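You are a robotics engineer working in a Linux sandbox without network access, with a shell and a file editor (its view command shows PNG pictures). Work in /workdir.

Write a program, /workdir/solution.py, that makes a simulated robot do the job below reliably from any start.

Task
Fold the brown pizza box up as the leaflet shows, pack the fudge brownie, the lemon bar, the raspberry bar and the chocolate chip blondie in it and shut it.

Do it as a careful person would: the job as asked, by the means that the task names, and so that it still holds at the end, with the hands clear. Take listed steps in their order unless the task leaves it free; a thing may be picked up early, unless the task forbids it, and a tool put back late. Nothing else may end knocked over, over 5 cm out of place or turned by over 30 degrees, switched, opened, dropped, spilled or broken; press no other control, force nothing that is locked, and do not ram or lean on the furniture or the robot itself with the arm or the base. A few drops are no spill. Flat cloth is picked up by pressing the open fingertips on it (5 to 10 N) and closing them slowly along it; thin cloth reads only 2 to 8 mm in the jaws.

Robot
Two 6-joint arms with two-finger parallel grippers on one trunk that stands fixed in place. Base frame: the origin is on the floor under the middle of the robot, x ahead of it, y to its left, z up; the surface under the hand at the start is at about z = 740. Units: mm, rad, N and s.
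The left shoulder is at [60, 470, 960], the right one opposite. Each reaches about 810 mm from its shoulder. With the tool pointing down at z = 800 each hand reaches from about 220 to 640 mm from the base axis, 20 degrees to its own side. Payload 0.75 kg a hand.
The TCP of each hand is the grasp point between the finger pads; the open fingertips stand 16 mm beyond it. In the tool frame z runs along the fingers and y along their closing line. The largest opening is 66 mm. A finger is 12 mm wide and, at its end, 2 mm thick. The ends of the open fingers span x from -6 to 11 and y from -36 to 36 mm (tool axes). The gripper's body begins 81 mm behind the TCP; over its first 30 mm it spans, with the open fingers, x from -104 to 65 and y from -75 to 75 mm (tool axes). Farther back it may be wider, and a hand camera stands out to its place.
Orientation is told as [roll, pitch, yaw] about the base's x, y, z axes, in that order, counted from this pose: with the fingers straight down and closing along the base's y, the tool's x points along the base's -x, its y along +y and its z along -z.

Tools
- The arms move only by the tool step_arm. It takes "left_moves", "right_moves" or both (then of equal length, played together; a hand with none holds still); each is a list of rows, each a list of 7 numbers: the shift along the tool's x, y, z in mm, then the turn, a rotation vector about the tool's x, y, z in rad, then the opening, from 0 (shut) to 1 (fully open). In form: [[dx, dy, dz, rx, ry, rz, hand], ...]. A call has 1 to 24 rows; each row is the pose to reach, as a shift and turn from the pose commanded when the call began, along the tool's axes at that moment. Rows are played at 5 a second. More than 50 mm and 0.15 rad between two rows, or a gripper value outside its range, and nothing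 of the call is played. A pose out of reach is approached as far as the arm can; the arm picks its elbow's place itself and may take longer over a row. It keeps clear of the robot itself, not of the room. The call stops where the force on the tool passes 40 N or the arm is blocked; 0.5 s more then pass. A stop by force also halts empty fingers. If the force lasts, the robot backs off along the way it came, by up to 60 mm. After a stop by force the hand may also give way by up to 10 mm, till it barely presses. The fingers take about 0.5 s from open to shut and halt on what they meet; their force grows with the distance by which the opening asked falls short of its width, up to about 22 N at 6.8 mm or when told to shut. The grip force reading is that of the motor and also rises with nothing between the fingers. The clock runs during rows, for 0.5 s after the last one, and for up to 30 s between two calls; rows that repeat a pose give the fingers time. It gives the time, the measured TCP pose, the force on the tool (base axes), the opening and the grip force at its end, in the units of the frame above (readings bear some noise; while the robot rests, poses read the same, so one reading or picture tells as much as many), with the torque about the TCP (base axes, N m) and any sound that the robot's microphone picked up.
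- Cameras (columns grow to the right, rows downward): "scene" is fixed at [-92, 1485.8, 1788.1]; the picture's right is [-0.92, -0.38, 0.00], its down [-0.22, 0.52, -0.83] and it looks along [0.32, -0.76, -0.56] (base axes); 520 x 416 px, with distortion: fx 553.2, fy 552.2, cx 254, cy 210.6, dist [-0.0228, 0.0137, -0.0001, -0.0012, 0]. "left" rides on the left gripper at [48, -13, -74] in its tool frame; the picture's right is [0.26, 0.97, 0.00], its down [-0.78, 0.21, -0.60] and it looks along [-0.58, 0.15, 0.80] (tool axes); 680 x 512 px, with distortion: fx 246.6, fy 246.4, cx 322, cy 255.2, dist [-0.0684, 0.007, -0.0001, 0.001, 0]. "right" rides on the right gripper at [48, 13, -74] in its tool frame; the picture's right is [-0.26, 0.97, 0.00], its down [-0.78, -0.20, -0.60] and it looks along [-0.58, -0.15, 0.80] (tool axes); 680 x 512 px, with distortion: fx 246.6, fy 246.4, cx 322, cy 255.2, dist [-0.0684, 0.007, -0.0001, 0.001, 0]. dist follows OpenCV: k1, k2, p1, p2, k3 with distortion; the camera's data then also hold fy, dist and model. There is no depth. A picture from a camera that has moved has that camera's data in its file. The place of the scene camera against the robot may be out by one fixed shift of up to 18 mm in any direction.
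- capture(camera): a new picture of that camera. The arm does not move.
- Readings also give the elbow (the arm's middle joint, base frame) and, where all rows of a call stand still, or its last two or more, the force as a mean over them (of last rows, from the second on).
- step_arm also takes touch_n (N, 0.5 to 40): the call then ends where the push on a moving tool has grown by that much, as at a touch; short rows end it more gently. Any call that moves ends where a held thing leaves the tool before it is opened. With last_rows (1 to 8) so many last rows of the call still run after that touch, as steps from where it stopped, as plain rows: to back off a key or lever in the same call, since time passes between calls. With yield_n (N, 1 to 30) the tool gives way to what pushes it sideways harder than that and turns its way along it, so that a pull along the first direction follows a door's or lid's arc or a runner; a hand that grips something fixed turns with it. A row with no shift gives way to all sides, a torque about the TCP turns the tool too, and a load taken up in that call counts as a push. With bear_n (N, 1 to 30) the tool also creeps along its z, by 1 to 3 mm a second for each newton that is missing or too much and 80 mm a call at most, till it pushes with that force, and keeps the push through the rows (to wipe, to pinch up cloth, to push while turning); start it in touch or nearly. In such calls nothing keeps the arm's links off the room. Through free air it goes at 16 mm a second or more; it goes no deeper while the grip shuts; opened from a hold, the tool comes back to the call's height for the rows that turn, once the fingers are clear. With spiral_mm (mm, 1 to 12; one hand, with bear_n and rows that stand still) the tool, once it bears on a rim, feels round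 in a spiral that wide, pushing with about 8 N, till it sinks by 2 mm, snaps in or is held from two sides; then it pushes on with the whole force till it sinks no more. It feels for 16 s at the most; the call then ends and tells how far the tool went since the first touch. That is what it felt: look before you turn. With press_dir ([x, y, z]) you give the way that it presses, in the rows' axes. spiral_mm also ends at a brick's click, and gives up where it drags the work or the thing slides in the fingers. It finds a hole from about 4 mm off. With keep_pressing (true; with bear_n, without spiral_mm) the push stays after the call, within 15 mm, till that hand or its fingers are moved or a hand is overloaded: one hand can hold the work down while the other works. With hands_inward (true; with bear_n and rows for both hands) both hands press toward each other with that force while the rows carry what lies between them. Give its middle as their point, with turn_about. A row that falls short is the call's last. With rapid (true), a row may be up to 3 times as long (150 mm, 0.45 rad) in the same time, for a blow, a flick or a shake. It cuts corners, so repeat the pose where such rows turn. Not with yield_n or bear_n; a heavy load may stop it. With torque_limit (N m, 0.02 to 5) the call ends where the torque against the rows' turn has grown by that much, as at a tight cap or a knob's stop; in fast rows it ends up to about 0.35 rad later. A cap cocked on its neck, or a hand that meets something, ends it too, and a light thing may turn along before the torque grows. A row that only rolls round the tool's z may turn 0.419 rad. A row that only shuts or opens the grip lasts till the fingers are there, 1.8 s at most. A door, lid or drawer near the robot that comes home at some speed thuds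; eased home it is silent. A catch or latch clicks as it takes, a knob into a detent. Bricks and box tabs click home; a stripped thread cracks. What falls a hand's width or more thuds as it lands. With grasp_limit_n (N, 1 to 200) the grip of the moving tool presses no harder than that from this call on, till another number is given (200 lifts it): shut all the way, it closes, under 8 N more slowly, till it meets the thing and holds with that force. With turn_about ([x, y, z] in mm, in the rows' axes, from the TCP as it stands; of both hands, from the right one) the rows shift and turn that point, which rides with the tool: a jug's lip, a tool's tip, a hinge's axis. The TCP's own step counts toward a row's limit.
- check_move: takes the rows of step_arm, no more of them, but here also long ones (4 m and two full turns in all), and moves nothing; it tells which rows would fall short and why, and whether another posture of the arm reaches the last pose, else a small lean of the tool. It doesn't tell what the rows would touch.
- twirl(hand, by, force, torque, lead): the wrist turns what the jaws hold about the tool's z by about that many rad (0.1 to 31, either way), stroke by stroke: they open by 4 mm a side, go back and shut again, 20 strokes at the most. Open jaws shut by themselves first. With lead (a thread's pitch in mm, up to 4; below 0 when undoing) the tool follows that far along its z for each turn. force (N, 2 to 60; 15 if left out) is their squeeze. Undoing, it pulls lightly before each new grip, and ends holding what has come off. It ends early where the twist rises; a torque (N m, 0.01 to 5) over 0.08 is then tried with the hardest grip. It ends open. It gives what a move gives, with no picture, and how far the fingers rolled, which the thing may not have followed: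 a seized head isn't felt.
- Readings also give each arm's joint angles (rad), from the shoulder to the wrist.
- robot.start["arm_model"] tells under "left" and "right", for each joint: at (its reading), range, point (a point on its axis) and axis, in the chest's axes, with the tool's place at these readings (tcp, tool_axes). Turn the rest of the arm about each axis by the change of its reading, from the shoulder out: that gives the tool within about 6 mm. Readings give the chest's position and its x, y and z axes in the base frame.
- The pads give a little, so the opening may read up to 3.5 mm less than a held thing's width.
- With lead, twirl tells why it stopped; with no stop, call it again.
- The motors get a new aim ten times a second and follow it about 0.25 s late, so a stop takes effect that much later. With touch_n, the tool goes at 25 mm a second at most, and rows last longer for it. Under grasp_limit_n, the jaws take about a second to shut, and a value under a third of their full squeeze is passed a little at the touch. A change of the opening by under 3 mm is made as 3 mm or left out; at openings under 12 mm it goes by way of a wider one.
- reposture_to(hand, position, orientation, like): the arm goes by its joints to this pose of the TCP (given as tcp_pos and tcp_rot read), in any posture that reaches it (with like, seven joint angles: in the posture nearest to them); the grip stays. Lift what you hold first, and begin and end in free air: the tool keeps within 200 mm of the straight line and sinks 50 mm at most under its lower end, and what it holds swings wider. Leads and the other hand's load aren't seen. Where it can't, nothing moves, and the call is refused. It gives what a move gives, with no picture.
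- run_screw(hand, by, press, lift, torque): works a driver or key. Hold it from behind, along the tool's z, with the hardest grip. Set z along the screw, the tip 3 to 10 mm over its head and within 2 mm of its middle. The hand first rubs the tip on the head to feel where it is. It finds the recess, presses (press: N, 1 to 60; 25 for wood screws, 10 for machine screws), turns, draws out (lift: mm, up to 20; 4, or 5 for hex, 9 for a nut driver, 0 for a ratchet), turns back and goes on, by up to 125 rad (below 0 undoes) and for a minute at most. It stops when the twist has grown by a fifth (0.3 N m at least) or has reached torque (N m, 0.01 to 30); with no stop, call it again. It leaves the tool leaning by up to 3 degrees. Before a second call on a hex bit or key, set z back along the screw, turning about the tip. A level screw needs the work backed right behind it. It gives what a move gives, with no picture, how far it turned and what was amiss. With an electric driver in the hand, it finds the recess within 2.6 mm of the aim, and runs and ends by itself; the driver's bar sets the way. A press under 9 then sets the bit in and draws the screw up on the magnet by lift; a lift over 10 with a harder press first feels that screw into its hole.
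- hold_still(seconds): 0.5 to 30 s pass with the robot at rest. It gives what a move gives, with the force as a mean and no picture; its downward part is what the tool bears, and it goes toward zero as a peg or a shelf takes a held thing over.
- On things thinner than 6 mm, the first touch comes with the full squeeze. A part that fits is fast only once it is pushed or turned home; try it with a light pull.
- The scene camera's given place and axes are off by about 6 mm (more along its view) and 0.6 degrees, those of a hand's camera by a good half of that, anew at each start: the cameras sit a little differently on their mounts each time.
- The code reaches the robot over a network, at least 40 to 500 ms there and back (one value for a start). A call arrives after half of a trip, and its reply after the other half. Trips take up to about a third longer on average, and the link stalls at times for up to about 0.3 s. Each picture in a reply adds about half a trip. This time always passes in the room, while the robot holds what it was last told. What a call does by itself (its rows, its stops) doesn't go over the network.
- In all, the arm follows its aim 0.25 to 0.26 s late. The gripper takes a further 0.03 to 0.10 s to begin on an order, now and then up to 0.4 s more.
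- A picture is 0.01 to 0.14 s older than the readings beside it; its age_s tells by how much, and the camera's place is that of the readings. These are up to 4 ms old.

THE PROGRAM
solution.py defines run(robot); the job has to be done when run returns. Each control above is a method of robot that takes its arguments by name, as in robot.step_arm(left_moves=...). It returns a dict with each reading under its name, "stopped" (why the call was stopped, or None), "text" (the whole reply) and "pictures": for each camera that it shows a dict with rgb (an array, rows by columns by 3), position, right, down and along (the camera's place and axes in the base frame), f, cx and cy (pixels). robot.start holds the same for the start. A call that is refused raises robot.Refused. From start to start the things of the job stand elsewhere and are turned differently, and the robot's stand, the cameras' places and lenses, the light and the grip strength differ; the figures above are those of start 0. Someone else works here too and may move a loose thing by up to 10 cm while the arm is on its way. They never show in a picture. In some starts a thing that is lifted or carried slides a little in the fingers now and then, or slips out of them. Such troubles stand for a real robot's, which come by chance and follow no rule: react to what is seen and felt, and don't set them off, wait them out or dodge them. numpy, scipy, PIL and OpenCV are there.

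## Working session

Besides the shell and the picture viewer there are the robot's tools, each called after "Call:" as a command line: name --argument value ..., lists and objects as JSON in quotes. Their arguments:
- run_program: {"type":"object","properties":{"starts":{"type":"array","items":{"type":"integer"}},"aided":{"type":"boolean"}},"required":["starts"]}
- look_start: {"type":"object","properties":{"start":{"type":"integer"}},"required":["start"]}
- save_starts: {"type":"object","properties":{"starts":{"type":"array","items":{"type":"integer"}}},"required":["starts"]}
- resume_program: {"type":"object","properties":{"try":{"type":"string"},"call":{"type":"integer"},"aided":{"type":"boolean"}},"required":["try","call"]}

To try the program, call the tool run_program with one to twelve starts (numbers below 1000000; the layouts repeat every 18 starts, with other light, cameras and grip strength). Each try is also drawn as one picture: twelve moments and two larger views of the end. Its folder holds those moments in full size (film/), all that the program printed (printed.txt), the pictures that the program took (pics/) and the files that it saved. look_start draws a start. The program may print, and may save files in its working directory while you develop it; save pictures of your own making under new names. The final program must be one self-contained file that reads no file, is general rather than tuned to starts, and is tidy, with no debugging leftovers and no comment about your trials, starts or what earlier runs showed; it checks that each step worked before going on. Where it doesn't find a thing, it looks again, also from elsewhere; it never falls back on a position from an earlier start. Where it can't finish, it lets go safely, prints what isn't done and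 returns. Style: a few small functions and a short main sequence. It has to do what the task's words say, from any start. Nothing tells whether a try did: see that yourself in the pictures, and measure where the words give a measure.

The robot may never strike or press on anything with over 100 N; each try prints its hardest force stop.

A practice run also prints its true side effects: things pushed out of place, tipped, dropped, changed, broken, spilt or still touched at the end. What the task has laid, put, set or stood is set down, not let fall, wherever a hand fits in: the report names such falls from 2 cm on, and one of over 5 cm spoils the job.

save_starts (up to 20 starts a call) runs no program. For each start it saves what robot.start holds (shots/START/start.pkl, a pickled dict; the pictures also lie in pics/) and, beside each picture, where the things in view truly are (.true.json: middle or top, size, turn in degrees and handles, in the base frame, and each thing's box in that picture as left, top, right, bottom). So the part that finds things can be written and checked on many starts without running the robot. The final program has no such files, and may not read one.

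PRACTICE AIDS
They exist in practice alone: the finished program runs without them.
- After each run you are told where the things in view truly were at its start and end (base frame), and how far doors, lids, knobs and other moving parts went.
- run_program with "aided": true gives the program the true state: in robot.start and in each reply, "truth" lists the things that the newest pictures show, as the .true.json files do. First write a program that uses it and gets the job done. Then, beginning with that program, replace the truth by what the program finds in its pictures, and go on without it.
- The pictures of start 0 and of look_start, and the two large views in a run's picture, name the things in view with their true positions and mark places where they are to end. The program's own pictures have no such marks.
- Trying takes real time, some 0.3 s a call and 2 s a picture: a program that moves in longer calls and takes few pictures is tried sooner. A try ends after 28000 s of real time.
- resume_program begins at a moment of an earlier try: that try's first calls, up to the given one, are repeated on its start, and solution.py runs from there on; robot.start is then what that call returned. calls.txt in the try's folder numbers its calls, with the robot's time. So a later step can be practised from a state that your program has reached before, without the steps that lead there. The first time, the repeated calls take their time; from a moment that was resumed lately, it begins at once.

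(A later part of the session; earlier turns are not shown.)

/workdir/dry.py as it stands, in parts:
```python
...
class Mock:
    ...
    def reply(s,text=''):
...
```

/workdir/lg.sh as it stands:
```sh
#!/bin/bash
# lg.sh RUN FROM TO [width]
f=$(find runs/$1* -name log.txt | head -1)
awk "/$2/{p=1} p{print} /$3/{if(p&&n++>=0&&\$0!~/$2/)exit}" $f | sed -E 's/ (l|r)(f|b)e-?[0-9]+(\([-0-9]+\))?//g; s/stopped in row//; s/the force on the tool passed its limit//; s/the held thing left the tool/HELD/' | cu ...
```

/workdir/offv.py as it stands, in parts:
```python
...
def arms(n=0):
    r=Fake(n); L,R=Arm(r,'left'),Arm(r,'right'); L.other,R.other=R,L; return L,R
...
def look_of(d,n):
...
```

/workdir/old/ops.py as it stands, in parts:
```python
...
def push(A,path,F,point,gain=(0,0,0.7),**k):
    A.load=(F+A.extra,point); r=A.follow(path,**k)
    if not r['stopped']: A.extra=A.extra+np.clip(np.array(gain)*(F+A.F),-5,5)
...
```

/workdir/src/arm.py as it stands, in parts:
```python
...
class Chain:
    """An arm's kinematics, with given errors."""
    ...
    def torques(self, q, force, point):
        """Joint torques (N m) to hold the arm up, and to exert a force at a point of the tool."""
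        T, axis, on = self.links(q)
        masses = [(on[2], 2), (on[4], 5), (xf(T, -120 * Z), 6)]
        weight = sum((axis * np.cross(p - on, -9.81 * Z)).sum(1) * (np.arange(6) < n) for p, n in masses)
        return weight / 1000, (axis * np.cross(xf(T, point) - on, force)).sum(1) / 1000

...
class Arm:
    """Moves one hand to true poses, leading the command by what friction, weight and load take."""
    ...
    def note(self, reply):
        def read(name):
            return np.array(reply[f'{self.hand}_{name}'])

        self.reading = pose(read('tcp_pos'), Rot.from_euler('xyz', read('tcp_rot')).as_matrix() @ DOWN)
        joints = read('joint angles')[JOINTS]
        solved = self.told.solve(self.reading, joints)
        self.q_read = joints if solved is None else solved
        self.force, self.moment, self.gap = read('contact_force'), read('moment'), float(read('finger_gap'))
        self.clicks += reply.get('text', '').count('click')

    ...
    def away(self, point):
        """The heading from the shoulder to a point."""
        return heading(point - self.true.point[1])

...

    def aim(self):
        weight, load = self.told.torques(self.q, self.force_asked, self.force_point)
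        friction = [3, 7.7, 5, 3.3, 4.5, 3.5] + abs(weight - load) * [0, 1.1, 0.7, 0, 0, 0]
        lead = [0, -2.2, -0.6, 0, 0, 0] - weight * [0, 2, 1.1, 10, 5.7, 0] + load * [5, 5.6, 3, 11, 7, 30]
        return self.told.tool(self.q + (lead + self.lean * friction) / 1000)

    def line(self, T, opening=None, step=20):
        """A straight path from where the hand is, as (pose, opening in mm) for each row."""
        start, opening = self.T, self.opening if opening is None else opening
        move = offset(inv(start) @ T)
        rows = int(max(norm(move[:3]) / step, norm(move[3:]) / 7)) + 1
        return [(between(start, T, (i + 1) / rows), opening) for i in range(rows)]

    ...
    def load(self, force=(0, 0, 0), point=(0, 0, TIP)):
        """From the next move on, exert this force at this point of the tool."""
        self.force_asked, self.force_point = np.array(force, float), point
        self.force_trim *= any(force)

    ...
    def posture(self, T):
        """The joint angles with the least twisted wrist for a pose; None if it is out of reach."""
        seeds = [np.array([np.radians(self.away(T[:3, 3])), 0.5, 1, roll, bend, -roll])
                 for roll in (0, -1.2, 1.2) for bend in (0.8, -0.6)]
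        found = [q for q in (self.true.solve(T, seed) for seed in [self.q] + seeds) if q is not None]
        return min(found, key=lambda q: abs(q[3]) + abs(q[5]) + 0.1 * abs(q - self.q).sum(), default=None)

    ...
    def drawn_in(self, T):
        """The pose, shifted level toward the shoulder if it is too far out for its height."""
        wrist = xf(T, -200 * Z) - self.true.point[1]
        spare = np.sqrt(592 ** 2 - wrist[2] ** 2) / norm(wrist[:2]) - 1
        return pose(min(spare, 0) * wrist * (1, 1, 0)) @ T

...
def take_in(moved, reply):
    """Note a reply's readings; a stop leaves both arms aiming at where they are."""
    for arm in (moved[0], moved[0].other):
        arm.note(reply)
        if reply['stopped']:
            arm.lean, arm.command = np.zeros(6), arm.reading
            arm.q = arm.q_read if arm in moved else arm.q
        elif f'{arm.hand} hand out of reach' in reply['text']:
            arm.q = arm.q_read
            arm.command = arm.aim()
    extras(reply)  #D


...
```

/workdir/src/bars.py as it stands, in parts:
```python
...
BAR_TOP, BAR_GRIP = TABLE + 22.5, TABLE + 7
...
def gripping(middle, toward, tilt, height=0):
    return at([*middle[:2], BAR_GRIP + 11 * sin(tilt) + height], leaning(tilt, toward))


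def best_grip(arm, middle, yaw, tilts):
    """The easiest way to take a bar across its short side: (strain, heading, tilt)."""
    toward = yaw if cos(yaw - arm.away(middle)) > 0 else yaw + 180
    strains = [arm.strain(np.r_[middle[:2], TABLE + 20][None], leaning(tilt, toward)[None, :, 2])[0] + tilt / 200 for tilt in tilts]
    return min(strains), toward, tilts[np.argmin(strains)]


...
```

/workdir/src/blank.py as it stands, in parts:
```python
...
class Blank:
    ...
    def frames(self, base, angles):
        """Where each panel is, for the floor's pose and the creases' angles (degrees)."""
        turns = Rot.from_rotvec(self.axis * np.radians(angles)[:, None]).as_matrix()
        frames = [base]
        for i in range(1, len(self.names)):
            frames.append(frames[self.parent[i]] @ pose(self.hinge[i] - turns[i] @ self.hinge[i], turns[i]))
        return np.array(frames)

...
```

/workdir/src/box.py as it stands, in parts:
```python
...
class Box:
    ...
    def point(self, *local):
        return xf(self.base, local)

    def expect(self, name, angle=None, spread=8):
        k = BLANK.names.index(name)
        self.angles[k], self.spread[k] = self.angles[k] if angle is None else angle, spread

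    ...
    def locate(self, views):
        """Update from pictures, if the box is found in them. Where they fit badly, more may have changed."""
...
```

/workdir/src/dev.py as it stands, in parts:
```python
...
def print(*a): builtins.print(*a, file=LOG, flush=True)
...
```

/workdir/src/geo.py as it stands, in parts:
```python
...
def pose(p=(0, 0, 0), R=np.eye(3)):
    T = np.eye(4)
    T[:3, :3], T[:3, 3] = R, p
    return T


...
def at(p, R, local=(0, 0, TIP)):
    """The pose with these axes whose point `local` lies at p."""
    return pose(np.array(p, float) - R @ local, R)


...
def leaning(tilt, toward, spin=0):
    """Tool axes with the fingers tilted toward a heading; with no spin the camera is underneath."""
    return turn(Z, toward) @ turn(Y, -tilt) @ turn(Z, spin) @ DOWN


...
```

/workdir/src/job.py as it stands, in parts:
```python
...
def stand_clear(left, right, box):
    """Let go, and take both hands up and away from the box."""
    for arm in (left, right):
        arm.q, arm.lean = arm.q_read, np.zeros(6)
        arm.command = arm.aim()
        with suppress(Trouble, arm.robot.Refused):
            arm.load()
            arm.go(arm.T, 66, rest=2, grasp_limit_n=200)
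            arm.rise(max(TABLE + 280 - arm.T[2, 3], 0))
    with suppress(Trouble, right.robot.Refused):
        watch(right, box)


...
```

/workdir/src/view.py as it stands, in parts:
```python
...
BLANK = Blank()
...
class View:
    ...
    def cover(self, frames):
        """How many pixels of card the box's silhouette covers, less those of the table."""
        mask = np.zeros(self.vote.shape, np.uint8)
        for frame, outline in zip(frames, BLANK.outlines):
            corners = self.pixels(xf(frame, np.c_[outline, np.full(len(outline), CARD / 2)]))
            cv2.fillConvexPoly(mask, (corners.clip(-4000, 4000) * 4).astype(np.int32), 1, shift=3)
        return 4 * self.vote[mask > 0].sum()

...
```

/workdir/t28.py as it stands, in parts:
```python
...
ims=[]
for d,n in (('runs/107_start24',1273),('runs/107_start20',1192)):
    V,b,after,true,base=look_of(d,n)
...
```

```bash
cd /workdir; grep -h -B1 -A1 "held thing" runs/107_*/log.txt | sed -E 's/ (l|r)(f|b)e-?[0-9]+(\([-0-9]+\))?//g' | cut -c1-260 | head -40; grep -h "   !" runs/107_*/log.txt | sed -E 's/[0-9]+//g' | sort | uniq -c | sort -rn | head
```

```text
     e85[g45 F9 le84,lfe78] e46<-4,0,2,0>[g15 F17 le72,lfe134,lbe-14]
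   ! 296 ['stopped in row 5 (left hand): the held thing left the tool; ']
     in[g5 F3] e85<-12,7,-3,0>[g46 F15 le76,lfe79,lbe-19] e120[g60 F16 ]
--
     a8[g57 F27 to6,in28] a24[g54 F23 to10,in46]
   ! 484 ['stopped in row 7 (left hand): the held thing left the tool; ']
     a46<1,4,0,0>[g36 F6 to12,in93] f46[g27 F19 in104] f46[g16 F18 in115] f46[g8 F17 in140]
--
     a30[g65 F20 fr66,rfe86] a38[g47 F16,fr91,to7,rfe91] N6[g0 F5 to9,in93] N13[g0 F14 in95] N20[g0 F18 ] out[g66 F-1 in102] z54[g56 F1 ] N24[g0 F27 to13,in105] z49[g50 F2 ] z40[g44 F2 in110] N28[g0 F30 ] z30[g38 F5 to17,in119] z20[g27 F12 to30]
   ! 643 ['stopped in row 3 (left hand): the held thing left the tool; ']
     N30[g0 F1 to33,in123] z15<1,-4,0,1>[g17 F-0 to42]
   ! 645 ['stopped in row 4 (left hand): the held thing left the tool; ']
     N30[g0 F1 to45,in122] z15[g11 F1 to52] N33[g0 F21 to57,in121]
   ! 648 ['stopped in row 1 (left hand): the held thing left the tool; ']
     N34[g0 F0 to58] N34[g0 F25 ] z15[g14 F-3 to70,in102] N34[g0 F30 to73,in100] N14[g0 F15 ] z15[g10 F1 in108]
--
     a8[g53 F26 rw51] a24[g34 F18 rw92]
   ! 746 ['stopped in row 6 (left hand): the held thing left the tool; ']
     f46[g11 F6 rw136]
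--
     a8[g55 F26 ri39] a24[g51 F24 ri62]
   ! 108 ['stopped in row 7 (left hand): the held thing left the tool; ']
     a46<-3,1,0,0>[g34 F8 ri102] f46<-10,1,-1,0>[g26 F16 ] f46[g16 F18 ri114] f46[g10 F19 ri121]
--
     a8[g55 F24 le39] a24[g51 F26 le61]
   ! 222 ['stopped in row 7 (left hand): the held thing left the tool; ']
     a46[g32 F8 le106] f46[g26 F15 le110] f46[g14 F17 le122] f46[g5 F22 le134]
--
     e85[g45 F10,le84] e46<-3,0,2,0>[g14 F12,le72,lbe-14]
   ! 269 ['stopped in row 5 (left hand): the held thing left the tool; ']
     in[g4 F3,lbe-16] e85<-12,8,-3,0>[g46 F16,le75] e120[g61 F18 ]
--
     a8[g57 F27 to9,in26] a24[g54 F24 to14,in41]
   ! 456 ['stopped in row 7 (left hand): the held thing left the tool; ']
     a46[g36 F6 in89] f46[g29 F20 in97] f46[g17 F24 in110] f46[g8 F16 to13,in136]
--
     a30[g66 F19 fr66] a38[g46 F8,fr90,to9] N6[g0 F6 in91] N13[g0 F12 in94] N20[g0 F17 in98] out<-3,2,2,0>[g66 F-1 in101] z54[g57 F1 ] N24[g0 F28 to16,in104] z49[g48 F1 ] z40[g42 F1 in110] N28[g0 F31 ] z30[g36 F2 to20,in123] z20[g24 F6 to26,in134] N30[g0 F27 t
   ! 637 ['stopped in row 9 (left hand): the held thing left the tool; ']
     z15<2,-3,-2,0>[g17 F2 to42,in127] N30[g0 F25 ] z15[g10 F-6 to54,in122]
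   ! 640 ['stopped in row 3 (left hand): the held thing left the tool; ']
     32    !  ['stopped in row  (left hand): the held thing left the tool; ']
     18    !  ['stopped in row  (left hand): the force on the tool passed its limit at  N ; ']
      6    !  ['heard: click, click']
      2    !  ["right hand out of reach, : row  (row : the arm would meet the robot's body; short by . mm and . rad)"]
      1    !  ['stopped in row  (right hand): the force on the tool passed its limit at  N ; ']
      1    !  ["right hand out of reach, : row  (row : the arm can't take that pose from this posture; short by . mm and . rad)"]
```

```bash
cd /workdir; cat > t30.py <<'E'
from offv import *
L,R=arms(0)
for m,tw in (((490,-245),-20),((424,-277),-94),((482,-188),4)):
    T=gripping(np.array([*m,0.]),tw,20); R.q=R.posture(T); R.lean=np.zeros(6)
    print(R.aim()[:3,3]-T[:3,3])
E
python t30.py
```

```text
[ 5.6  3.8 13.1]
[ 5.4  3.5 11.1]
[ 5.5  4.3 14. ]
```

```bash
cd /workdir; for f in runs/107_*/log.txt; do grep -h -B1 -A1 "passed its limit" $f | sed -E 's/ ?(l|r)(f|b)e-?[0-9]+(\([-0-9]+\))?,?//g; s/the force on the tool passed its limit//' | awk '{ if (length($0)>200) print substr($0,1,110) " ... " substr($0,length($0)-80); else print }' | sed "s/^/${f:14:2} /"; done | head -70
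```

```text
18      a8[g56 F24 le38] a24[g52 F27 le60] a36[g40 F21 le88]
18    ! 134 ['stopped in row 6 (left hand):  at 40 N ; ']
18      f46[g7 F-1 le136,]
18 --
18      a8[g62 F25 ri14] a24<-4,0,0,0>[g60 F26 ri33] a46<-6,-1,0,0>[g56 F26 ri58]
18    ! 227 ['stopped in row 2 (left hand):  at 43 N ; ']
18 233 372s  [453 203] 17 sh0.71 err [0.7 0.6] -0.4 le68(90) ri23
18 --
18      a8[g61 F23 to8,in7] a24<-1,3,0,0>[g60 F26 to15,in19] a46<0,7,0,0>[g56 F27 to12,in48]
18    ! 456 ['stopped in row 2 (left hand):  at 47 N ; ']
18 462 887s  [337 170] -4 sh0.92 err [ 0.7 -0.1] 0.3 to4 in18 le74 ri86
18 --
18 795 1481s  [428 137] -14 sh0.85 err [ 0.7 -0.7] 0.6 to90(84) in90(95) ri92 rw88
18    ! 813 ['stopped in row 2 (left hand):  at 58 N ; ']
18      a8[g56 F30 lw15] a24<4,-2,0,0>[g54 F27 lw36] a46<4,-1,0,0>[g50 F28 lw63]
20      a8[g62 F26 fr35] a24[g58 F20le82,fr55] a38<1,3,0,0>[g54 F29fr73,]
20    ! 537 ['stopped in row 2 (left hand):  at 47 N ; ']
20 543 1110s  [406 154] -29 sh0.93 err [-0.9  0.9] 0.6 fr38 to4(7) in85 le81 ri73
20 --
20      N33[g0 F2 to68]
20    ! 655 ['stopped in row 4 (right hand):  at 44 N ; ']
20      N34[g0 F3 in112]
20 --
20 796 1579s  [430 139] -14 sh0.85 err [ 0.2 -0.4] 0.1 to90(84) in90(95) ri92 rw83
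20    ! 811 ['stopped in row 1 (left hand):  at 50 N ; ']
20      a8[g53 F28 lw14] a24<5,-2,0,0>[g51 F26 lw34] a46<7,-2,0,0>[g48 F26 lw60]
23 200 287s  [426 301] 25 sh0.89 err [-0.   0.6] -0.5 le25 ri89
23    ! 214 ['stopped in row 3 (left hand):  at 43 N ; ']
23      a8[g53 F26 le40] a24[g49 F28 le61] a36<3,1,0,0>[g38 F18 le87] f46[g4 F22 le134]
23 --
23      a8[g56 F25 rw14] a24<-4,-3,0,0>[g54 F21 rw35] a46<-5,-1,0,0>[g50 F27 rw62]
23    ! 695 ['stopped in row 2 (left hand):  at 45 N ; ']
23 701 1222s  [411 151] 29 sh0.90 err [0.2 0.5] 0.1 to90(84) in90(95) ri92 rw26
23      a8[g56 F23 rw44] a24[g40 F18 rw83]
23    ! 722 ['stopped in row 6 (left hand):  at 40 N ; ']
23    ! 723 ['stopped in row 6 (left hand): the held thing left the tool; ']
23 --
23 772 1346s  [512 104] 26 sh0.85 err [-0.2  0.4] 0.6 to90(84) in90(95) le91 ri93 rw88
23    ! 793 ['stopped in row 3 (left hand):  at 41 N ; ']
23      a8[g53 F18 lw14] a24[g51 F28 lw33] a46<5,1,0,0>[g48 F27 lw58]
23 --
23      a8[g56 F27 lw44] a24[g45 F24 lw76]
23    ! 831 ['stopped in row 1 (left hand):  at 40 N ; ']
23      f46<10,0,-3,0>[g8 F10 lw122]
23 --
23      a8[g52 F27 fl49] a15[g42 F22 fl72]
23    ! 928 ['stopped in row 2 (left hand):  at 53 N ; ']
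23      f46<7,-15,0,0>[g39 F21 fl67]
24 72 79s  [420 183] -19 sh0.95 err [1.5 1.2] -0.4 
24    ! 89 ['stopped in row 2 (left hand):  at 50 N ; ']
24      a8[g57 F27 le13] a24<5,-2,0,0>[g56 F27 le30] a46<6,-3,1,0>[g53 F27 le53]
24 --
24      a8<0,6,-1,0>[g64 F24 fr11,in88] a24<0,5,1,0>[g63 F27 fr28,to8,in96,ri87] a46<0,7,-1,0>[g60 F29 fr51,ri84,]
24    ! 569 ['stopped in row 2 (left hand):  at 40 N ; ']
24 575 962s  [349 167] -10 sh0.85 err [1.7 1.6] -0.2 fr20 to4 in87 le71 ri84
24      a8[g63 F25 fr33] a24[g59 F25 fr53,ri82,] a38<0,4,0,0>[g54 F30 fr72,]
24    ! 599 ['stopped in row 2 (left hand):  at 48 N ; ']
24 604 1002s  [351 188] -10 sh0.88 err [1.6 1.8] -0.2 fr36 to4 in87 le71 ri82
24 --
24 845 1363s  [428 137] -14 sh0.88 err [0.1 0.2] -0.0 to90(83) in90(96) ri92 rw90
24    ! 861 ['stopped in row 2 (left hand):  at 52 N ; ']
24      a8[g54 F30 lw15] a24<4,-1,0,0>[g52 F26 lw35] a46<5,-2,0,0>[g48 F28 lw62]
33 897 1598s  [428 130] -14 sh0.82 err [-0.   0.4] 0.2 to90(79) in90(100) ri92 rw84
33    ! 911 ['stopped in row 2 (left hand):  at 52 N ; ']
33      a8[g48 F29 lw14] a24<6,-1,0,0>[g47 F24 lw32] a46<7,-2,0,0>[g45 F27 lw56]
35      a8[g56 F24 rw15] a24<-2,-3,0,0>[g54 F22 rw36] a46<-4,-2,0,0>[g50 F26 rw62]
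35    ! 725 ['stopped in row 2 (left hand):  at 48 N ; ']
35 731 1211s  [434 153] 31 sh0.86 err [-0.3  1.2] -0.2 to90(79) in90(100) le91 rw25
```

```bash
cd /workdir; for s in 18 20 23 24 33 35; do echo "--- $s"; ./lg.sh 107_start$s "mark fold_lid_flaps" "mark raise_lid" 250 | head -12; done
```

```text
--- 18
== mark fold_lid_flaps 959 1746s
   plan 0.5 49.0 [470. 170.] 0 -1
962 1753s  [440 134] -15 sh0.80 err [1.2 0.7] 0.5 to90(84) in90(96) fl61 lw90 ri91 rw86(89)
     wall<31,35,14,0>[g2 F1 le92]
973 1770s  [471 168] -1 sh0.86 err [1.  0.2] 0.5 to90(84) in90(96) fl61 le91 lw86(89) ri92 rw88
976 1774s  [470 167] -1 sh0.86 err [ 0.3 -0.5] 0.5 to90(84) in90(96) fl63 le92 lw87(89) ri92 rw89
     pin[g0 F18 ] lifted<2,6,1,3>[g3 F-9 le88,lbe80,li56,ba28,to73,in106]
994 1818s  [473 172] -0 sh0.70 err [0.3 2.1] 0.5 to90(73) in90(106) ba22(17) li12(19) fl63 le89 lw89 ri90 rw87
     b60[g0 F-2 li49] b90[g0 F-0,li77] b90[g0 F-1,ba15] b80[g0 F1 li31] b32[g0 F2 li21,fl59]
1011 1866s  [476 170] -1 sh0.81 err [3.6 1.6] -0.0 to90(73) in90(106) ba21(13) li11(23) fl63(58) le86(88) lw84(89) ri92(88) rw91
1014 1872s  [473 169] -1 sh0.84 err [0.3 0.7] -0.1 to90(73) in90(106) ba14 li21 fl64(58) le89 lw88 ri89 rw89
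     pin[g0 F17 ] lifted<2,3,0,3>[g3 F-8,li68,ba27]
--- 20
== mark fold_lid_flaps 957 1861s
   plan 0.7 59.9 [450. 150.] 5 -1
960 1868s  [432 110] -15 sh0.85 err [-0.6  1. ] 0.2 to90(84) in90(95) fl45 lw90 ri91 rw81(84)
     wall<20,38,19,0>[g2 F-1 le92]
971 1886s  [453 148] 4 sh0.87 err [0.  0.2] 0.3 to90(84) in90(95) fl44 le91 lw86(89) ri92 rw82(84)
974 1890s  [453 148] 4 sh0.90 err [-0.1  0.7] 0.4 to90(84) in90(95) fl43 le91 lw86(89) ri92 rw85
     pin[g0 F17 ] lifted[g2 F2 li9,ba66,lw91,lbe88]
992 1937s  [453 149] 4 sh0.96 err [-0.6  0.8] 0.1 to90(84) in90(95) ba22 fl43 le91 lw89 ri90 rw83
     b60[g0 F2 li8,fl50,lbe88] b90[g0 F-2 li10,fl45,lbe90] b90[g0 F0 li37] b80[g0 F1 li26] b32[g0 F2 li17,fl53,lbe86]
1009 1987s  [453 149] 4 sh0.89 err [-0.2  2.1] -0.2 to90(84) in90(95) ba44(34) li5(17) fl49(44) le90 lw88 ri89 rw83
== mark raise_lid 1009 1987s
--- 23
== mark fold_lid_flaps 966 1628s
   plan 0.6 437.2 [430. 120.] 15 -1
969 1634s  [522 112] 25 sh0.91 err [0.8 0.8] -0.3 to90(84) in90(95) fl59 le92 lw81(88) ri92 rw88
     wall<-89,8,-11,0>[g2 F-1 ]
980 1650s  [433 121] 15 sh0.92 err [0.2 0.4] 0.2 to90(84) in90(95) fl58 le91 lw81(88) ri92 rw88
983 1654s  [432 120] 15 sh0.84 err [-0.5  0. ] 0.2 to90(84) in90(95) fl56(59) le93 lw86 ri92 rw86
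     pin[g0 F18 ] lifted[g2 F2 le90,li10,ba64,lw90,lbe88]
1001 1696s  [434 122] 14 sh0.91 err [0.7 0.4] -0.1 to90(84) in90(95) ba22 fl56(59) le91 lw86 ri89 rw87
     b60[g0 F2 li8,fl61,lbe87] b90[g0 F-0] b90[g0 F-0 li36] b80[g0 F1 li26] b32[g0 F2 li17,fl70,lbe86]
1018 1742s  [435 128] 14 sh0.78 err [0.8 7. ] -0.2 to90(84) in90(95) ba36 li18 fl55(60) le88 lw84(88) ri88 rw85(88)
== mark raise_lid 1018 1742s
--- 24
== mark fold_lid_flaps 1008 1600s
   plan 0.6 63.2 [470. 170.] 0 -1
1011 1606s  [431 128] -15 sh0.90 err [1.6 1.2] -0.3 to90(83) in90(96) fl54 lw82(85) ri92 rw92
     wall<42,40,14,0>[g2 F2 le92]
1022 1621s  [472 168] -1 sh0.86 err [1.5 0.8] -0.1 to90(83) in90(96) fl53 le91 lw79(85) ri92 rw90
1025 1624s  [472 168] -1 sh0.87 err [1.5 1. ] -0.1 to90(83) in90(96) fl53 le93 lw82(85) ri93 rw89
     pin[g0 F18 ] lifted[g2 F3 le89,lw91,li10,lbe88,ba64]
1043 1664s  [473 168] -1 sh0.93 err [0.7 0.2] -0.2 to90(83) in90(96) ba21 fl53 le90 lw85 ri90 rw89
     b60[g0 F-1 li7,lbe87] b90[g0 F-1 li10,lbe90] b90[g0 F0 li37] b80[g0 F1 li26,lbe88] b32[g0 F1 li17,fl60,lbe84]
1060 1709s  [474 168] -1 sh0.88 err [1.4 1.1] -0.4 to90(83) in90(96) ba37 li16 fl54 le89 lw84 ri89 rw91
== mark raise_lid 1060 1709s
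--- 33
== mark fold_lid_flaps 1058 1864s
   plan 0.5 43.1 [470. 160.] 0 -1
1061 1870s  [440 121] -13 sh0.83 err [1.1 0.7] -0.2 to90(79) in90(100) fl58 lw79(82) ri93 rw86
     wall<32,35,12,0>[g2 F1 ]
1072 1886s  [473 155] -1 sh0.85 err [ 0.4 -1.1] -0.2 to90(79) in90(100) fl59 le91 lw76(82) ri93 rw86
1075 1891s  [471 155] -1 sh0.88 err [-0.7 -1. ] -0.2 to90(79) in90(100) fl60 le92 lw79(82) ri93 rw83
     pin[g0 F17 ] lifted[g2 F2 ba64,lbe88,to77,in102,li11,lw91]
1093 1935s  [473 156] -2 sh0.97 err [-0.2 -0.5] -0.5 to90(77) in90(102) ba23 fl60 le91 lw81 ri89 rw83
     b60[g0 F-1,li8] b90[g0 F-1,li12] b90[g0 F0 li37] b80[g0 F0 li26] b32[g0 F1,li18,fl69]
1110 1982s  [473 156] -2 sh0.85 err [-0.3  0.7] -0.5 to90(77) in90(102) ba41(36) li12(17) fl64(60) le90 lw81 ri88 rw83
== mark raise_lid 1110 1982s
--- 35
== mark fold_lid_flaps 965 1568s
   plan 0.3 128.5 [470. 170.] 0 -1
968 1574s  [527 175] 5 sh0.93 err [-1. -0.] -0.5 to90(79) in90(100) fl60 le92 lw83(88) rw86
     wall<-53,-3,-4,0>[g2 F-1 ]
979 1588s  [474 171] 1 sh0.88 err [-1.1  0.6] -0.9 to90(79) in90(100) fl60 le91 lw81(88) rw87
982 1591s  [474 171] 1 sh0.90 err [-1.   0.9] -0.9 to90(79) in90(100) fl60 le92 lw84(88) rw86
     pin[g0 F18 ] lifted[g3 F-4 le88,to72,in107,lw90,lbe85,li34,ba49]
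1000 1632s  [476 174] 1 sh0.84 err [-0.5  0.8] -0.4 to90(72) in90(107) ba22(18) li11(18) fl60 le89 lw86 rw85(88)
     b60[g0 F-2 li47] b90[g0 F-1,li75] b90[g0 F-0,ba15] b80[g0 F1 ] b32[g0 F2 li20,fl59]
1017 1677s  [477 173] 1 sh0.88 err [0.1 0.7] -0.4 to90(72) in90(107) ba18(14) li17(23) fl61(58) le88 lw85 rw86
1020 1682s  [477 173] 1 sh0.83 err [-0.1  0.9] -0.4 to90(72) in90(107) ba14 li22 fl59 le88 lw86 rw87
     pin[g0 F18 ] lifted[g3 F-2,le86,fr54,to40,in74,lw90,lbe85,li38,ba52]
```

```bash
cd /workdir; cat > t31.py <<'E'
from offv import *
for d,n in (('runs/107_start24',1273),('runs/107_start20',1222)):
    V,b,after,true,tb=look_of(d,n)
    for name,a,s in (('back',70,14),('lid',65,30),('flap',70,20)): b.expect(name,a,s)
    t=time.time(); ok=b.locate(V)
    print(d,ok,'%.2f'%b.share,b.alt,[(k,round(b[k]),round(true[BLANK.names.index(k)])) for k in ('back','lid','flap')],'%.1fs'%(time.time()-t))
    for st in ((88,92,85),(88,78,60),(52,55,50)):
        for k,a in zip(('back','lid','flap'),st): b.expect(k,a)
        print('   ',st,[round(v.cover(BLANK.frames(tb,b.angles))) for v in V])
E
python t31.py
```

```text
runs/107_start24 True 0.83  [('back', 74, 51), ('lid', 40, 53), ('flap', 37, 44)] 2.0s
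    (88, 92, 85) [18959, 5853]
    (88, 78, 60) [15650, 5533]
    (52, 55, 50) [35691, 10640]
runs/107_start20 True 0.83  [('back', 66, 52), ('lid', 49, 58), ('flap', 15, -3)] 1.9s
    (88, 92, 85) [22777, 6064]
    (88, 78, 60) [19281, 5732]
    (52, 55, 50) [9962, 11479]
```

```bash
cd /workdir; for s in 18 20 23 24 33 35; do echo "--- $s"; f=runs/107_start$s/log.txt; awk '/mark fold_sides/{p=1} /mark fold_ears/{exit} p' $f | grep -E "in\[|in<|e46" | sed -E 's/e120.*//' | cut -c1-170 | tr '\n' '|' | sed -E 's/ +/ /g'; echo; awk '/mark fold_sides/{p=1} /mark fold_ears/{exit} p' $f | grep " sh0" | tail -1 | cut -c1-200;  awk '/mark lock_front/{exit} {print}' $f | grep " sh0" | tail -1 | cut -c1-200; awk '/mark fold_lid_flaps/{exit} {print}' $f | grep " sh0" | tail -1 | cut -c1-200; done
```

```text
--- 18
 e85[g45 F9 le84,lfe78] e46<-4,0,2,0>[g15 F17 le72,lfe134,lbe-14]| in[g5 F3 lfe145] e85<-12,7,-3,0>[g46 F15 le76,lfe79,lbe-19] | e85[g45 F13 ri79,rfe73] e46[g16 F19 ri70,rfe118] in[g6 F24 rfe133] e85[g46 F23 rfe79] | e85[g44 F18 le81,lbe76] e46[g14 F24 le70,lbe129] in<-2,-3,1,0>[g6 F12 le74,lbe134] e85<-4,-5,0,0>[g46 F15 lbe77] | e85[g44 F21 rbe74,ri80] e46[g14 F19 rbe126,ri69] in<4,-3,2,0>[g6 F15 rbe139] e85<4,-2,0,0>[g46 F14 rbe82] |
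402 797s  [414 152] 11 sh0.91 err [1.  0.6] 0.1 le75 lfe77 lbe77 ri69 rfe77 rbe84
666 1262s  [366 176] 2 sh0.75 err [ 3.3 -0. ] 0.6 fr89 to94(84) in93 le88 lfe85(90) lbe79 ri91 rfe81(90) rbe81
959 1746s  [440 134] -15 sh0.78 err [1.5 1.3] 0.7 to90(84) in90(95) fl62 lbe79(76) lw90 ri91 rbe88(82) rw86(89)
--- 20
 e85[g45 F10 lfe78,le84] e46<-3,0,2,0>[g14 F12 lfe134,le72,lbe-14]| in[g4 F3 lfe144,lbe-16] e85<-12,8,-3,0>[g46 F16 lfe79,le75] | e85[g44 F14 rbe-23,lbe-10,ri78,rfe71] e46<0,10,-3,0>[g15 F16 rbe-12,lbe-14,ri70,rfe118] in<0,4,-2,0>[g5 F14 rfe133] e85[g47 F21 rbe-17,ri75,rfe78] | e85[g44 F20 le80,lbe77] e46[g13 F18 le69,lbe134] in<-1,-3,-1,0>[g6 F15 lbe143] e85<-1,-6,0,0>[g46 F15 le73,lbe85] | e85[g44 F20 rbe75,ri80] e46[g14 F18 rbe127,ri70] in<3,-1,1,0>[g5 F16 rbe140] e85<6,-4,0,0>[g46 F14 rbe83,ri74] |
375 801s  [430 150] 23 sh0.92 err [-0.2  0.8] -0.3 le72 lfe76 lbe86 ri74 rfe78 rbe82
668 1340s  [341 148] 5 sh0.82 err [1.4 0.7] 0.6 fr90 to94(84) in93 le88 lfe84(90) lbe87 ri92 rfe83(90) rbe82
957 1861s  [433 111] -15 sh0.80 err [0.5 2. ] 0.4 to90(84) in90(95) fl47(44) lbe87(84) lw90 ri91 rbe88(82) rw81(84)
--- 23
 e85[g45 F8 lfe80,le83] e46<-5,-1,3,0>[g15 F15 lfe132,le72,lbe-14] in<-3,0,-1,0>[g6 F15 lfe137,le75,lbe-17] e85<-4,2,0,0>[g46 F18 lfe80,le77,lbe-20] | e85[g44 F12 rfe74,ri79] e46<1,5,-2,0>[g14 F19 rfe121,ri71,rbe-13] in[g5 F18 rfe135] e85<0,3,1,0>[g46 F23 rfe79,ri73,rbe-15] | e85[g44 F20 le82,lbe75] e46[g13 F24 le71,lbe130] in[g6 F15 lbe140] e85<-1,-5,0,0>[g46 F17 le74,lbe82] | e85[g44 F20 ri80,rbe72] e46[g14 F18 ri69,rbe125] in<5,-2,3,0>[g6 F16 rbe137] e85<5,-2,0,0>[g46 F14 ri72,rbe81] |
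373 690s  [470 249] 23 sh0.91 err [-0.5 -0. ] 0.3 le92 lfe78 lbe83 ri73 rfe80 rbe81
643 1145s  [380 270] 11 sh0.90 err [0.4 0.1] 0.4 fr89 to95(84) in93 le93 lfe85(90) lbe83 ri90 rfe82(90) rbe83
966 1628s  [522 112] 25 sh0.97 err [0.1 0.6] -0.2 to90(84) in90(95) fl60 le92 lbe82 lw82(88) ri93 rbe81 rw86
--- 24
 e85<-1,-3,0,0>[g45 F7 lfe81,le83] e46[g13 F18 lfe141,le70,lbe-12] in[g6 F12 lfe145] e85<-4,2,-1,0>[g46 F18 lfe87] | e85[g45 F13 ri78,rfe72] e46[g14 F20 rbe-11,ri69,rfe122] in[g6 F23 rfe132] e85<3,2,0,0>[g46 F22 ri71,rfe79] | e85[g45 F20 le82,lbe77] e46[g13 F15 le70,lbe133]| in[g5 F2 lbe143] e85<-7,-7,0,0>[g45 F13 le73,lbe82] | e85[g45 F19 rbe75,ri81] e46[g14 F18 rbe128,ri69] in<3,-3,1,0>[g6 F16 rbe139] e85<3,-3,0,0>[g46 F13 rbe83,ri72] |
416 707s  [404 154] 1 sh0.94 err [1.5 0.5] 0.1 le73 lfe86 lbe81 ri73 rfe80 rbe82
718 1169s  [369 177] 1 sh0.87 err [1.8 1.7] -0.7 fr89 to94(84) in93(96) le89 lfe95(90) lbe83 ri90 rfe80(90) rbe84
1008 1600s  [430 129] -15 sh0.85 err [1.1 2.2] -0.2 to90(83) in90(96) fl55 lbe83 lw84 ri92 rbe87(82) rw89
--- 33
 e85[g45 F10 le82,lfe77] e46<-3,-1,2,0>[g15 F15 le71,lbe-13,lfe133] in[g7 F15 lfe144] e85<-4,2,0,0>[g46 F17 le74,lbe-16,lfe86] | e85[g44 F13 ri79,rfe75] e46<-1,9,-4,0>[g13 F18 ri70,rbe-12,rfe125] in[g6 F15 rfe137] e85[g46 F20 ri74,rbe-16,rfe82] | e85[g44 F20 le82,lbe75] e46[g14 F20 le71,lbe128] in[g5 F14 lbe141] e85<-1,-5,0,0>[g46 F15 lbe84] | e85[g44 F20 ri82,rbe72] e46[g14 F17 ri70,rbe125] in[g5 F18 rbe135] e85<5,-4,-1,0>[g46 F14 ri73,rbe80] |
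431 829s  [408 157] 16 sh0.92 err [-0.1  0.6] -0.4 le90 lfe84 lbe85 ri73 rfe80 rbe80
768 1378s  [347 158] 4 sh0.78 err [2.8 0.6] -0.0 fr89 to90(79) in90(100) le88(90) lfe85(90) lbe87(83) ri93 rfe96(90) rbe78
1058 1864s  [439 122] -13 sh0.79 err [0.1 1.6] 0.0 to90(79) in90(100) fl60 lbe85 lw82 ri92 rbe86(79) rw82
--- 35
 e85[g45 F9 lfe78,le82] e46[g15 F16 lfe132,le71,lbe-16] in<-4,0,-1,0>[g5 F12 lfe136,le74,lbe-19] e85<-5,3,-1,0>[g46 F18 lfe79] | e85[g44 F14 ri78,rfe71] e46<-1,3,0,0>[g13 F19 ri69,rf| e85[g44 F18 le82,lbe77] e46[g13 F11 le70,lbe131] in<-4,-4,0,0>[g5 F12 le74,lbe134] e85<-3,-5,0,0>[g46 F10 lbe77] | e85[g45 F16 rbe76,ri80] e46[g14 F19 rbe128,ri70] in<4,-2,1,0>[g11 F21 rbe132] e85[g46 F14 rbe83] |
405 708s  [487 276] 15 sh0.82 err [0.6 0.1] -0.3 le73 lfe76(78) lbe78 ri71 rfe76 rbe84
675 1138s  [418 254] 7 sh0.85 err [0.1 1.2] -0.3 fr89 to95(79) in93(100) le89 lfe85(90) lbe77 ri89 rfe83(90) rbe83
965 1568s  [527 175] 5 sh0.96 err [-0.7 -0.2] -0.2 to90(79) in90(100) fl61 le93 lbe76 lw86 rbe87(82) rw84(88)
```

```bash
cd /workdir; for s in 18 20 23 33; do echo "--- $s"; ./lg.sh 107_start$s "mark raise_lid" "mark pack_bars" 150 | grep -E "spot|Trouble|!|refused|plan" | uniq | head -9; done; for s in 0 4 9; do echo "--- 106 $s"; grep -h -E "spot|Trouble" runs/106_start$s/printed.txt | uniq | head -5; done
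```

```text
--- 18
   spot [316. -36. 740.] 20 -0.2
   spot [284. -48. 742.] 20 -0.2
Trouble: the box is not where it can be seen.
--- 20
   spot [284. -52. 740.] 20 -0.2
   spot [284. -48. 742.] 20 -0.2
--- 23
   spot [284. -44. 740.] 20 -0.2
   spot [284. -48. 742.] 20 -0.2
   ! 1078 ["right hand out of reach, : row 2 (row 2: the arm would meet the robot's body; short by 9.0 mm and 0.0 rad)"]
   ! 1079 ["right hand out of reach, : row 2 (row 2: the arm would meet the robot's body; short by 5.0 mm and 0.0 rad)"]
   spot [284. -48. 742.] 20 -0.2
Trouble: the left hand cannot reach [275. -30. 888.].
   spot [396.  20. 740.] 20 0.1
   plan 0.6 95.7 [420. 200.] 10 -1
   spot [356.  -8. 742.] 20 -0.0
--- 33
   spot [284. -28. 740.] 20 -0.1
   spot [284. -40. 742.] 20 -0.2
Trouble: rounds.
   spot [404.  20. 740.] 20 0.1
   plan 0.2 18.1 [470. 190.] -5 -1
Trouble: rounds.
--- 106 0
Trouble: the left hand cannot reach [406. 406. 871.].
Trouble: the left hand cannot reach [406. 407. 871.].
--- 106 4
Trouble: the front crease does not stay folded.
--- 106 9
Trouble: the left wing crease does not stay folded.
   spot [324.  36. 740.] 20 0.2
   spot [312.  16. 742.] 20 0.1
   spot [312.   0. 742.] 20 0.0
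   spot [312.  16. 742.] 20 0.1
```

```bash
cd /workdir; cat > t30.py <<'E'
from offv import *
L,R=arms(0)
print(np.degrees(L.true.limits)); print(np.degrees(R.true.limits))
for x in (275,300,330,360,400,440):
    row=[]
    for y in (-60,-30,0,30):
        p=np.array([x,y,BAR_TOP]); ok=''
        for yaw in (20,50,80):
            s,tw,tl=best_grip(L,p,yaw,(0,8,15)); L.q=L.q_read
            q=L.posture(gripping(p,tw,tl,40)@pose(-85*Z))
            ok+= 'x' if q is None else '%d/%d/%d '%(s,tw,np.degrees(q[5]))
        row.append(ok)
    print(x,row)
E
python t30.py
```

```text
[[-175. -104.    2. -175. -105. -175.]
 [ 175.   70.  178.  175.  126.  175.]]
[[-175. -104.    2. -175. -105. -175.]
 [ 175.   70.  178.  175.  126.  175.]]
275 ['0/20/87 0/230/-67 0/260/-35 ', '0/20/86 0/230/-63 0/260/-33 ', '0/20/85 0/230/-64 0/260/-34 ', '0/20/83 0/230/-66 0/260/-36 ']
300 ['2/20/89 0/230/-68 0/260/-37 ', '0/20/84 0/230/-65 0/260/-35 ', '0/20/82 0/230/-67 0/260/-37 ', '0/20/81 0/230/-68 0/260/-38 ']
330 ['8/20/89 1/230/-75 0/260/-45 ', '0/20/81 0/230/-68 0/260/-38 ', '0/20/80 0/230/-69 0/260/-39 ', '0/20/78 0/230/-71 0/260/-41 ']
360 ['x9/230/-76 0/260/-47 ', '1/20/87 0/230/-80 0/260/-44 ', '0/20/77 0/230/-72 0/260/-42 ', '0/20/75 0/230/-74 0/260/-44 ']
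400 ['xx7/260/-49 ', '10/20/81 9/230/-80 0/260/-52 ', '0/20/83 0/230/-85 0/260/-50 ', '0/20/72 0/230/-77 0/260/-47 ']
440 ['xxx', 'xx9/260/-54 ', '7/20/78 x0/260/-57 ', '0/20/78 1/230/-89 0/260/-55 ']
```

```bash
cd /workdir; ./lg.sh 107_start23 "mark raise_lid" "mark pack_bars" 700 | sed -n 2,16p; echo; ./lg.sh 107_start18 "mark lock_front" "XXX" 500 | tail -22 | grep -v "^     b60\|pin" | cut -c1-500
```

```text
   spot [284. -44. 740.] 20 -0.2
1030 1755s  [436 122] 15 sh0.84 err [2.1 1.2] 0.1 to90(84) in90(95) fl55(60)
   R grip chocolate chip blondie 0.1 1.5 20
   spot [284. -48. 742.] 20 -0.2
     fud(590,-179,7 0.85/0.87 e-1,0,-1 z754) lem(585,-105,6 0.83/0.86 e-1,-1,-0 z754) ras(482,-188,4 0.84/0.70 e0,0,0 z754) chi(476,-113,2 0.81/0.88 e0,0,-0 z754) chi(478,-113,2 0.84/0.79 e2,0,-0 z754) grip[g41 F3 ] carry[g41 F2 ] chi(278,-52,20 0.90/0.87 e-0,-2,0 z750) grip[g41 F3 ] carry[g41 F4 ]
1069 1823s  [436 122] 14 sh0.81 err [2.  0.5] -0.0 to90(84) in90(95) fl55(60)
   R grip lemon bar 0.1 4.5 26
   spot [284. -48. 742.] 20 -0.2
     fud(591,-180,8 0.82/0.82 e0,-1,0 z754) lem(585,-105,4 0.84/0.78 e-1,-1,-2 z754) ras(482,-189,4 0.87/0.71 e0,-1,0 z754) chi(481,96,104 0.86/0.90 e0,1,-0 z753) lem(589,-104,6 0.84/0.73 e3,0,-0 z754) grip[g41 F2 ]
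   ! 1078 ["right hand out of reach, : row 2 (row 2: the arm would meet the robot's body; short by 9.0 mm and 0.0 rad)"]
   ! 1079 ["right hand out of reach, : row 2 (row 2: the arm would meet the robot's body; short by 5.0 mm and 0.0 rad)"]
     carry[g41 F1 ] lem(276,-50,18 0.91/0.84 e-1,-2,-2 z750) lem(276,-51,18 0.91/0.85 e-1,-3,-2 z750) grip[g41 F1 ] carry[g41 F2 ]
1110 1893s  [435 122] 14 sh0.74 err [1.4 0.6] -0.1 to90(84) in90(95) fl55(60)
   R grip raspberry bar 0.1 4.5 20
   spot [284. -48. 742.] 20 -0.2

1141 2166s  [431 165] 11 sh0.83 err [ 0.6 -0.4] 0.6 fr89(42) to90(39) in90(69) ba24 li26 fl66(62) le90 lw75 ri74 rw69(72)
1144 2170s  [431 165] 11 sh0.85 err [ 0.2 -0.4] 0.5 fr89(42) to90(39) in90(69) ba24 li26 fl63 le92 lw73 ri75 rw69(72)
1168 2229s  [437 163] 9 sh0.79 err [ 1.2 -0.8] 0.5 fr89(42) to90(39) in90(69) ba30(25) li23(29) fl65(62) le82 lw69 ri74 rw69
== mark raise_lid 1168 2229s
   spot [316. -36. 740.] 20 -0.2
1183 2251s  [437 162] 9 sh0.67>0.67>0.67 err [ 1.6 -1.9] 0.4 fr89(42) to90(39) in90(69) ba30(25) li22(29)
   R grip chocolate chip blondie 0.1 338.5 20
   spot [284. -48. 742.] 20 -0.2
     fud(590,-288,164 0.87/0.81 e1,-1,0 z754) lem(615,-216,162 0.90/0.86 e1,2,-0 z754) ras(487,-252,162 0.80/0.58 e1,-2,2 z754) chi(512,-180,158 0.80/0.87 e2,1,0 z754) chi(514,-180,157 0.85/0.94 e4,1,-1 z754) grip[g41 F3 ] carry[g41 F1 ] chi(279,-49,20 0.89/0.89 e0,-1,0 z750) grip[g41 F3 ] carry<6,9,1,0>[g41 F3 le85,lfe82,ri80,fr48,to41,in74,rfe94]
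1225 2331s  [449 139] 10 sh0.57>0.57>0.57 err [  7.8 -34. ] 0.2 fr89(48) to90(41) in90(74) ba30(25) li22(29) ri74(80)
   R grip raspberry bar 0.1 341.5 20
   spot [284. -48. 742.] 20 -0.2
     fud(590,-287,164 0.87/0.78 e1,0,0 z754) lem(615,-217,162 0.87/0.83 e1,1,-0 z754) ras(487,-252,162 0.74/0.54 e1,-2,2 z754) chi(480,129,98 0.91/0.81 e1,1,-0 z753) ras(486,-250,160 0.90/0.79 e0,0,0 z754) grip[g35 F2 ]
1247 2371s  [450 140] 10 sh0.62>0.62>0.62 err [  8.4 -32.5] 0.2 fr89(48) to90(41) in90(74) ba30(25) li22(27) ri74(80)
   R grip raspberry bar 0.1 341.5 20
   spot [284. -48. 742.] 20 -0.2
     fud(590,-287,163 0.87/0.84 e1,0,-1 z754) lem(615,-217,162 0.91/0.86 e1,1,-0 z754) ras(487,-252,162 0.69/0.50 e0,-3,2 z754) chi(479,130,98 0.88/0.83 e-0,2,-0 z753) ras(487,-249,158 0.81/0.69 e0,0,-2 z754) grip[g34 F3 ]
1272 2416s LOST [450 140] 10 sh0.49>0.49>0.49 err [  8.4 -32.5] 0.2 fr89(48) to90(41) in90(74) ba30(25) li22(27) ri74(80)
1275 2419s LOST [450 140] 10 sh0.32>0.32>0.32 err [  8.4 -32.5] 0.2 fr89(48) to90(41) in90(74) ba30(25) li22(27) ri74(80)
1278 2423s LOST [450 140] 10 sh0.55>0.55>0.55 err [  8.4 -32.5] 0.2 fr89(48) to90(41) in90(74) ba30(25) li22(27) ri74(80)
Trouble: the box is not where it can be seen.
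```

```bash
cd /workdir; ./lg.sh 107_start23 "mark raise_lid" "mark pack_bars" 2000 | grep -B3 -A1 "Trouble" | sed -E 's/^ +(fud|lem|ras|chi)\([^)]*\) (fud|lem|ras|chi)\([^)]*\) (fud|lem|ras|chi)\([^)]*\) (fud|lem|ras|chi)\([^)]*\)/ .../' | cut -c1-400; grep -n "Trouble" runs/107_start23/log.txt | head -3
```

```text
 ... ras(275,-35,18 0.73/0.69 e-2,0,-0 z750) grip[g33 F5 ]
1229 2069s  [435 122] 14 sh0.71 err [1.5 0.7] -0.1 to90(84) in90(95) fl55(60)
 ...
Trouble: the left hand cannot reach [275. -30. 888.].
   spot [396.  20. 740.] 20 0.1
--
 ... ras(264,-1,18 0.72/0.66 e-3,1,-0 z750) grip[g32 F4 ]
1482 2432s  [422 200] 9 sh0.89 err [0.2 0.6] 0.5 to90(84) in90(95) fl55(60)
 ...
Trouble: rounds.
158:Trouble: the left hand cannot reach [275. -30. 888.].
189:Trouble: rounds.
```

```bash
cd /workdir; cat > t30.py <<'E'
from offv import *
def arms_of(d,name):
    st=pickle.load(open(f'{d}/state_{name}.pkl','rb')); A=[]
    for dd in st['arms']:
        a=Arm.__new__(Arm); a.__dict__.update(dd); A.append(a)
        for k in ('told','true'): c=Chain.__new__(Chain); c.__dict__.update(dd[k]); setattr(a,k,c)
    A[0].other,A[1].other=A[1],A[0]
    return A
if __name__=='__main__':
    L,R=arms_of('runs/107_start23','raise_lid')
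    print(L.true.point[1])
    for p in ((275,-30),(280,-30),(308,-32),(340,-10)):
      for yaw in (16,18,20,22,24):
        pp=np.array([*p,BAR_TOP]); s,tw,tl=best_grip(L,pp,yaw,(0,8,15))
        T=gripping(pp,tw,tl,40)@pose(-85*Z); q=L.posture(T)
        print(p,round(s,1),tw,tl,T[:3,3],None if q is None else np.degrees(q))
E
python t30.py
```

```text
[ 55.8 470.7 958.8]
(275, -30) 0.2 16 0 [275. -30. 888.] [65.9 43.7 55.4 -0.4 85.6 81.9]
(275, -30) 0.2 18 0 [275. -30. 888.] [65.9 43.7 55.4 -0.4 85.6 83.9]
(275, -30) 0.2 20 0 [275. -30. 888.] [65.9 43.7 55.4 -0.4 85.6 85.9]
(275, -30) 0.2 22 0 [275. -30. 888.] [65.9 43.7 55.4 -0.4 85.6 87.9]
(275, -30) 0.2 204 0 [275. -30. 888.] [ 65.9  43.7  55.5  -0.4  85.5 -90.1]
(280, -30) 0.0 16 0 [280. -30. 888.] [65.4 44.3 54.4 -0.4 86.1 81.4]
(280, -30) 0.0 18 0 [280. -30. 888.] [65.4 44.3 54.4 -0.4 86.1 83.4]
(280, -30) 0.0 20 0 [280. -30. 888.] [65.4 44.3 54.4 -0.4 86.1 85.4]
(280, -30) 0.0 22 0 [280. -30. 888.] [65.4 44.3 54.4 -0.4 86.  87.4]
(280, -30) 0.0 24 0 [280. -30. 888.] [65.4 44.3 54.4 -0.4 86.  89.4]
(308, -32) 0.0 16 0 [308. -32. 888.] [62.9 48.3 46.9 -0.4 89.6 78.9]
(308, -32) 0.0 18 0 [308. -32. 888.] [62.9 48.3 46.9 -0.4 89.6 80.9]
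(308, -32) 0.0 20 0 [308. -32. 888.] [62.9 48.3 46.9 -0.4 89.6 82.9]
(308, -32) 0.0 22 0 [308. -32. 888.] [62.9 48.3 46.9 -0.4 89.6 84.9]
(308, -32) 0.0 24 0 [308. -32. 888.] [62.9 48.3 46.9 -0.4 89.6 86.9]
(340, -10) 0.0 16 0 [340. -10. 888.] [59.  47.1 49.2 -0.4 88.5 74.9]
(340, -10) 0.0 18 0 [340. -10. 888.] [59.  47.1 49.2 -0.4 88.5 76.9]
(340, -10) 0.0 20 0 [340. -10. 888.] [59.  47.1 49.2 -0.4 88.5 78.9]
(340, -10) 0.0 22 0 [340. -10. 888.] [59.  47.1 49.2 -0.4 88.5 80.9]
(340, -10) 0.0 24 0 [340. -10. 888.] [59.  47.1 49.2 -0.4 88.5 82.9]
```

```bash
cd /workdir; python - <<'E'
s=open('src/arm.py').read()
s=s.replace('''        seeds = [np.array([np.radians(self.away(T[:3, 3])), 0.5, 1, roll, bend, -roll])
                 for roll in (0, -1.2, 1.2) for bend in (0.8, -0.6)]''','''        swing = np.radians(self.away(T[:3, 3])) * self.true.axis[0, 2]
        seeds = [np.array([swing, 0.5, 1, roll, bend, -roll]) for roll in (0, -1.2, 1.2) for bend in (0.8, -0.6)]''')
s=s.replace('''        self.force, self.moment, self.gap = read('contact_force'), read('moment'), float(read('finger_gap'))
''','''        self.force, self.moment = read('contact_force'), read('moment')
        self.gap, self.squeeze = float(read('finger_gap')), float(read('grasp_force'))
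''')
s=s.replace('''    def aim(self):
        weight, load = self.told.torques(self.q, self.force_asked, self.force_point)
''','''    def aim(self, pushing=True):
        weight, load = self.told.torques(self.q, self.force_asked * pushing, self.force_point)
''')
s=s.replace('''    def line(self, T, opening=None, step=20):''','''    def halt(self):
        """Take it that the robot now holds the hand where it is, with no push."""
        self.q, self.lean = self.q_read, np.zeros(6)
        self.command = self.aim(pushing=False)

    def line(self, T, opening=None, step=20):''')
s=s.replace('''        if reply['stopped']:
            arm.lean, arm.command = np.zeros(6), arm.reading
            arm.q = arm.q_read if arm in moved else arm.q
        elif f'{arm.hand} hand out of reach' in reply['text']:
            arm.q = arm.q_read
            arm.command = arm.aim()
''','''        if reply['stopped'] or f'{arm.hand} hand out of reach' in reply['text']:
            meant = arm.q
            arm.halt()
            arm.q = arm.q if arm in moved else meant
''')
open('src/arm.py','w').write(s)
s=open('src/job.py').read()
s=s.replace('''        arm.q, arm.lean = arm.q_read, np.zeros(6)
        arm.command = arm.aim()
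        with suppress(Trouble, arm.robot.Refused):
''','''        arm.q = arm.q_read
        with suppress(Trouble, arm.robot.Refused):
''')
open('src/job.py','w').write(s)
E
cat > t32.py <<'E'
from t30 import *
L,R=arms_of('runs/107_start23','raise_lid')
print(L.true.axis[0],R.true.axis[0])
rng=np.random.default_rng(0); bad=0;n=0
for i in range(300):
    pp=np.array([rng.uniform(290,480),rng.uniform(-20,300),BAR_TOP]); s,tw,tl=best_grip(L,pp,rng.uniform(0,180),(0,8,15))
    if s>1: continue
    L.q=L.posture(L.drawn_in(at(np.array([440,140,1010.]),leaning(32,-40,160))))
    n+=1; bad+=L.posture(gripping(pp,tw,tl,40)@pose(-85*Z)) is None
print(n,bad)
E
python t32.py
```

```text
[ 0. -0. -1.] [ 0. -0.  1.]
295 0
```

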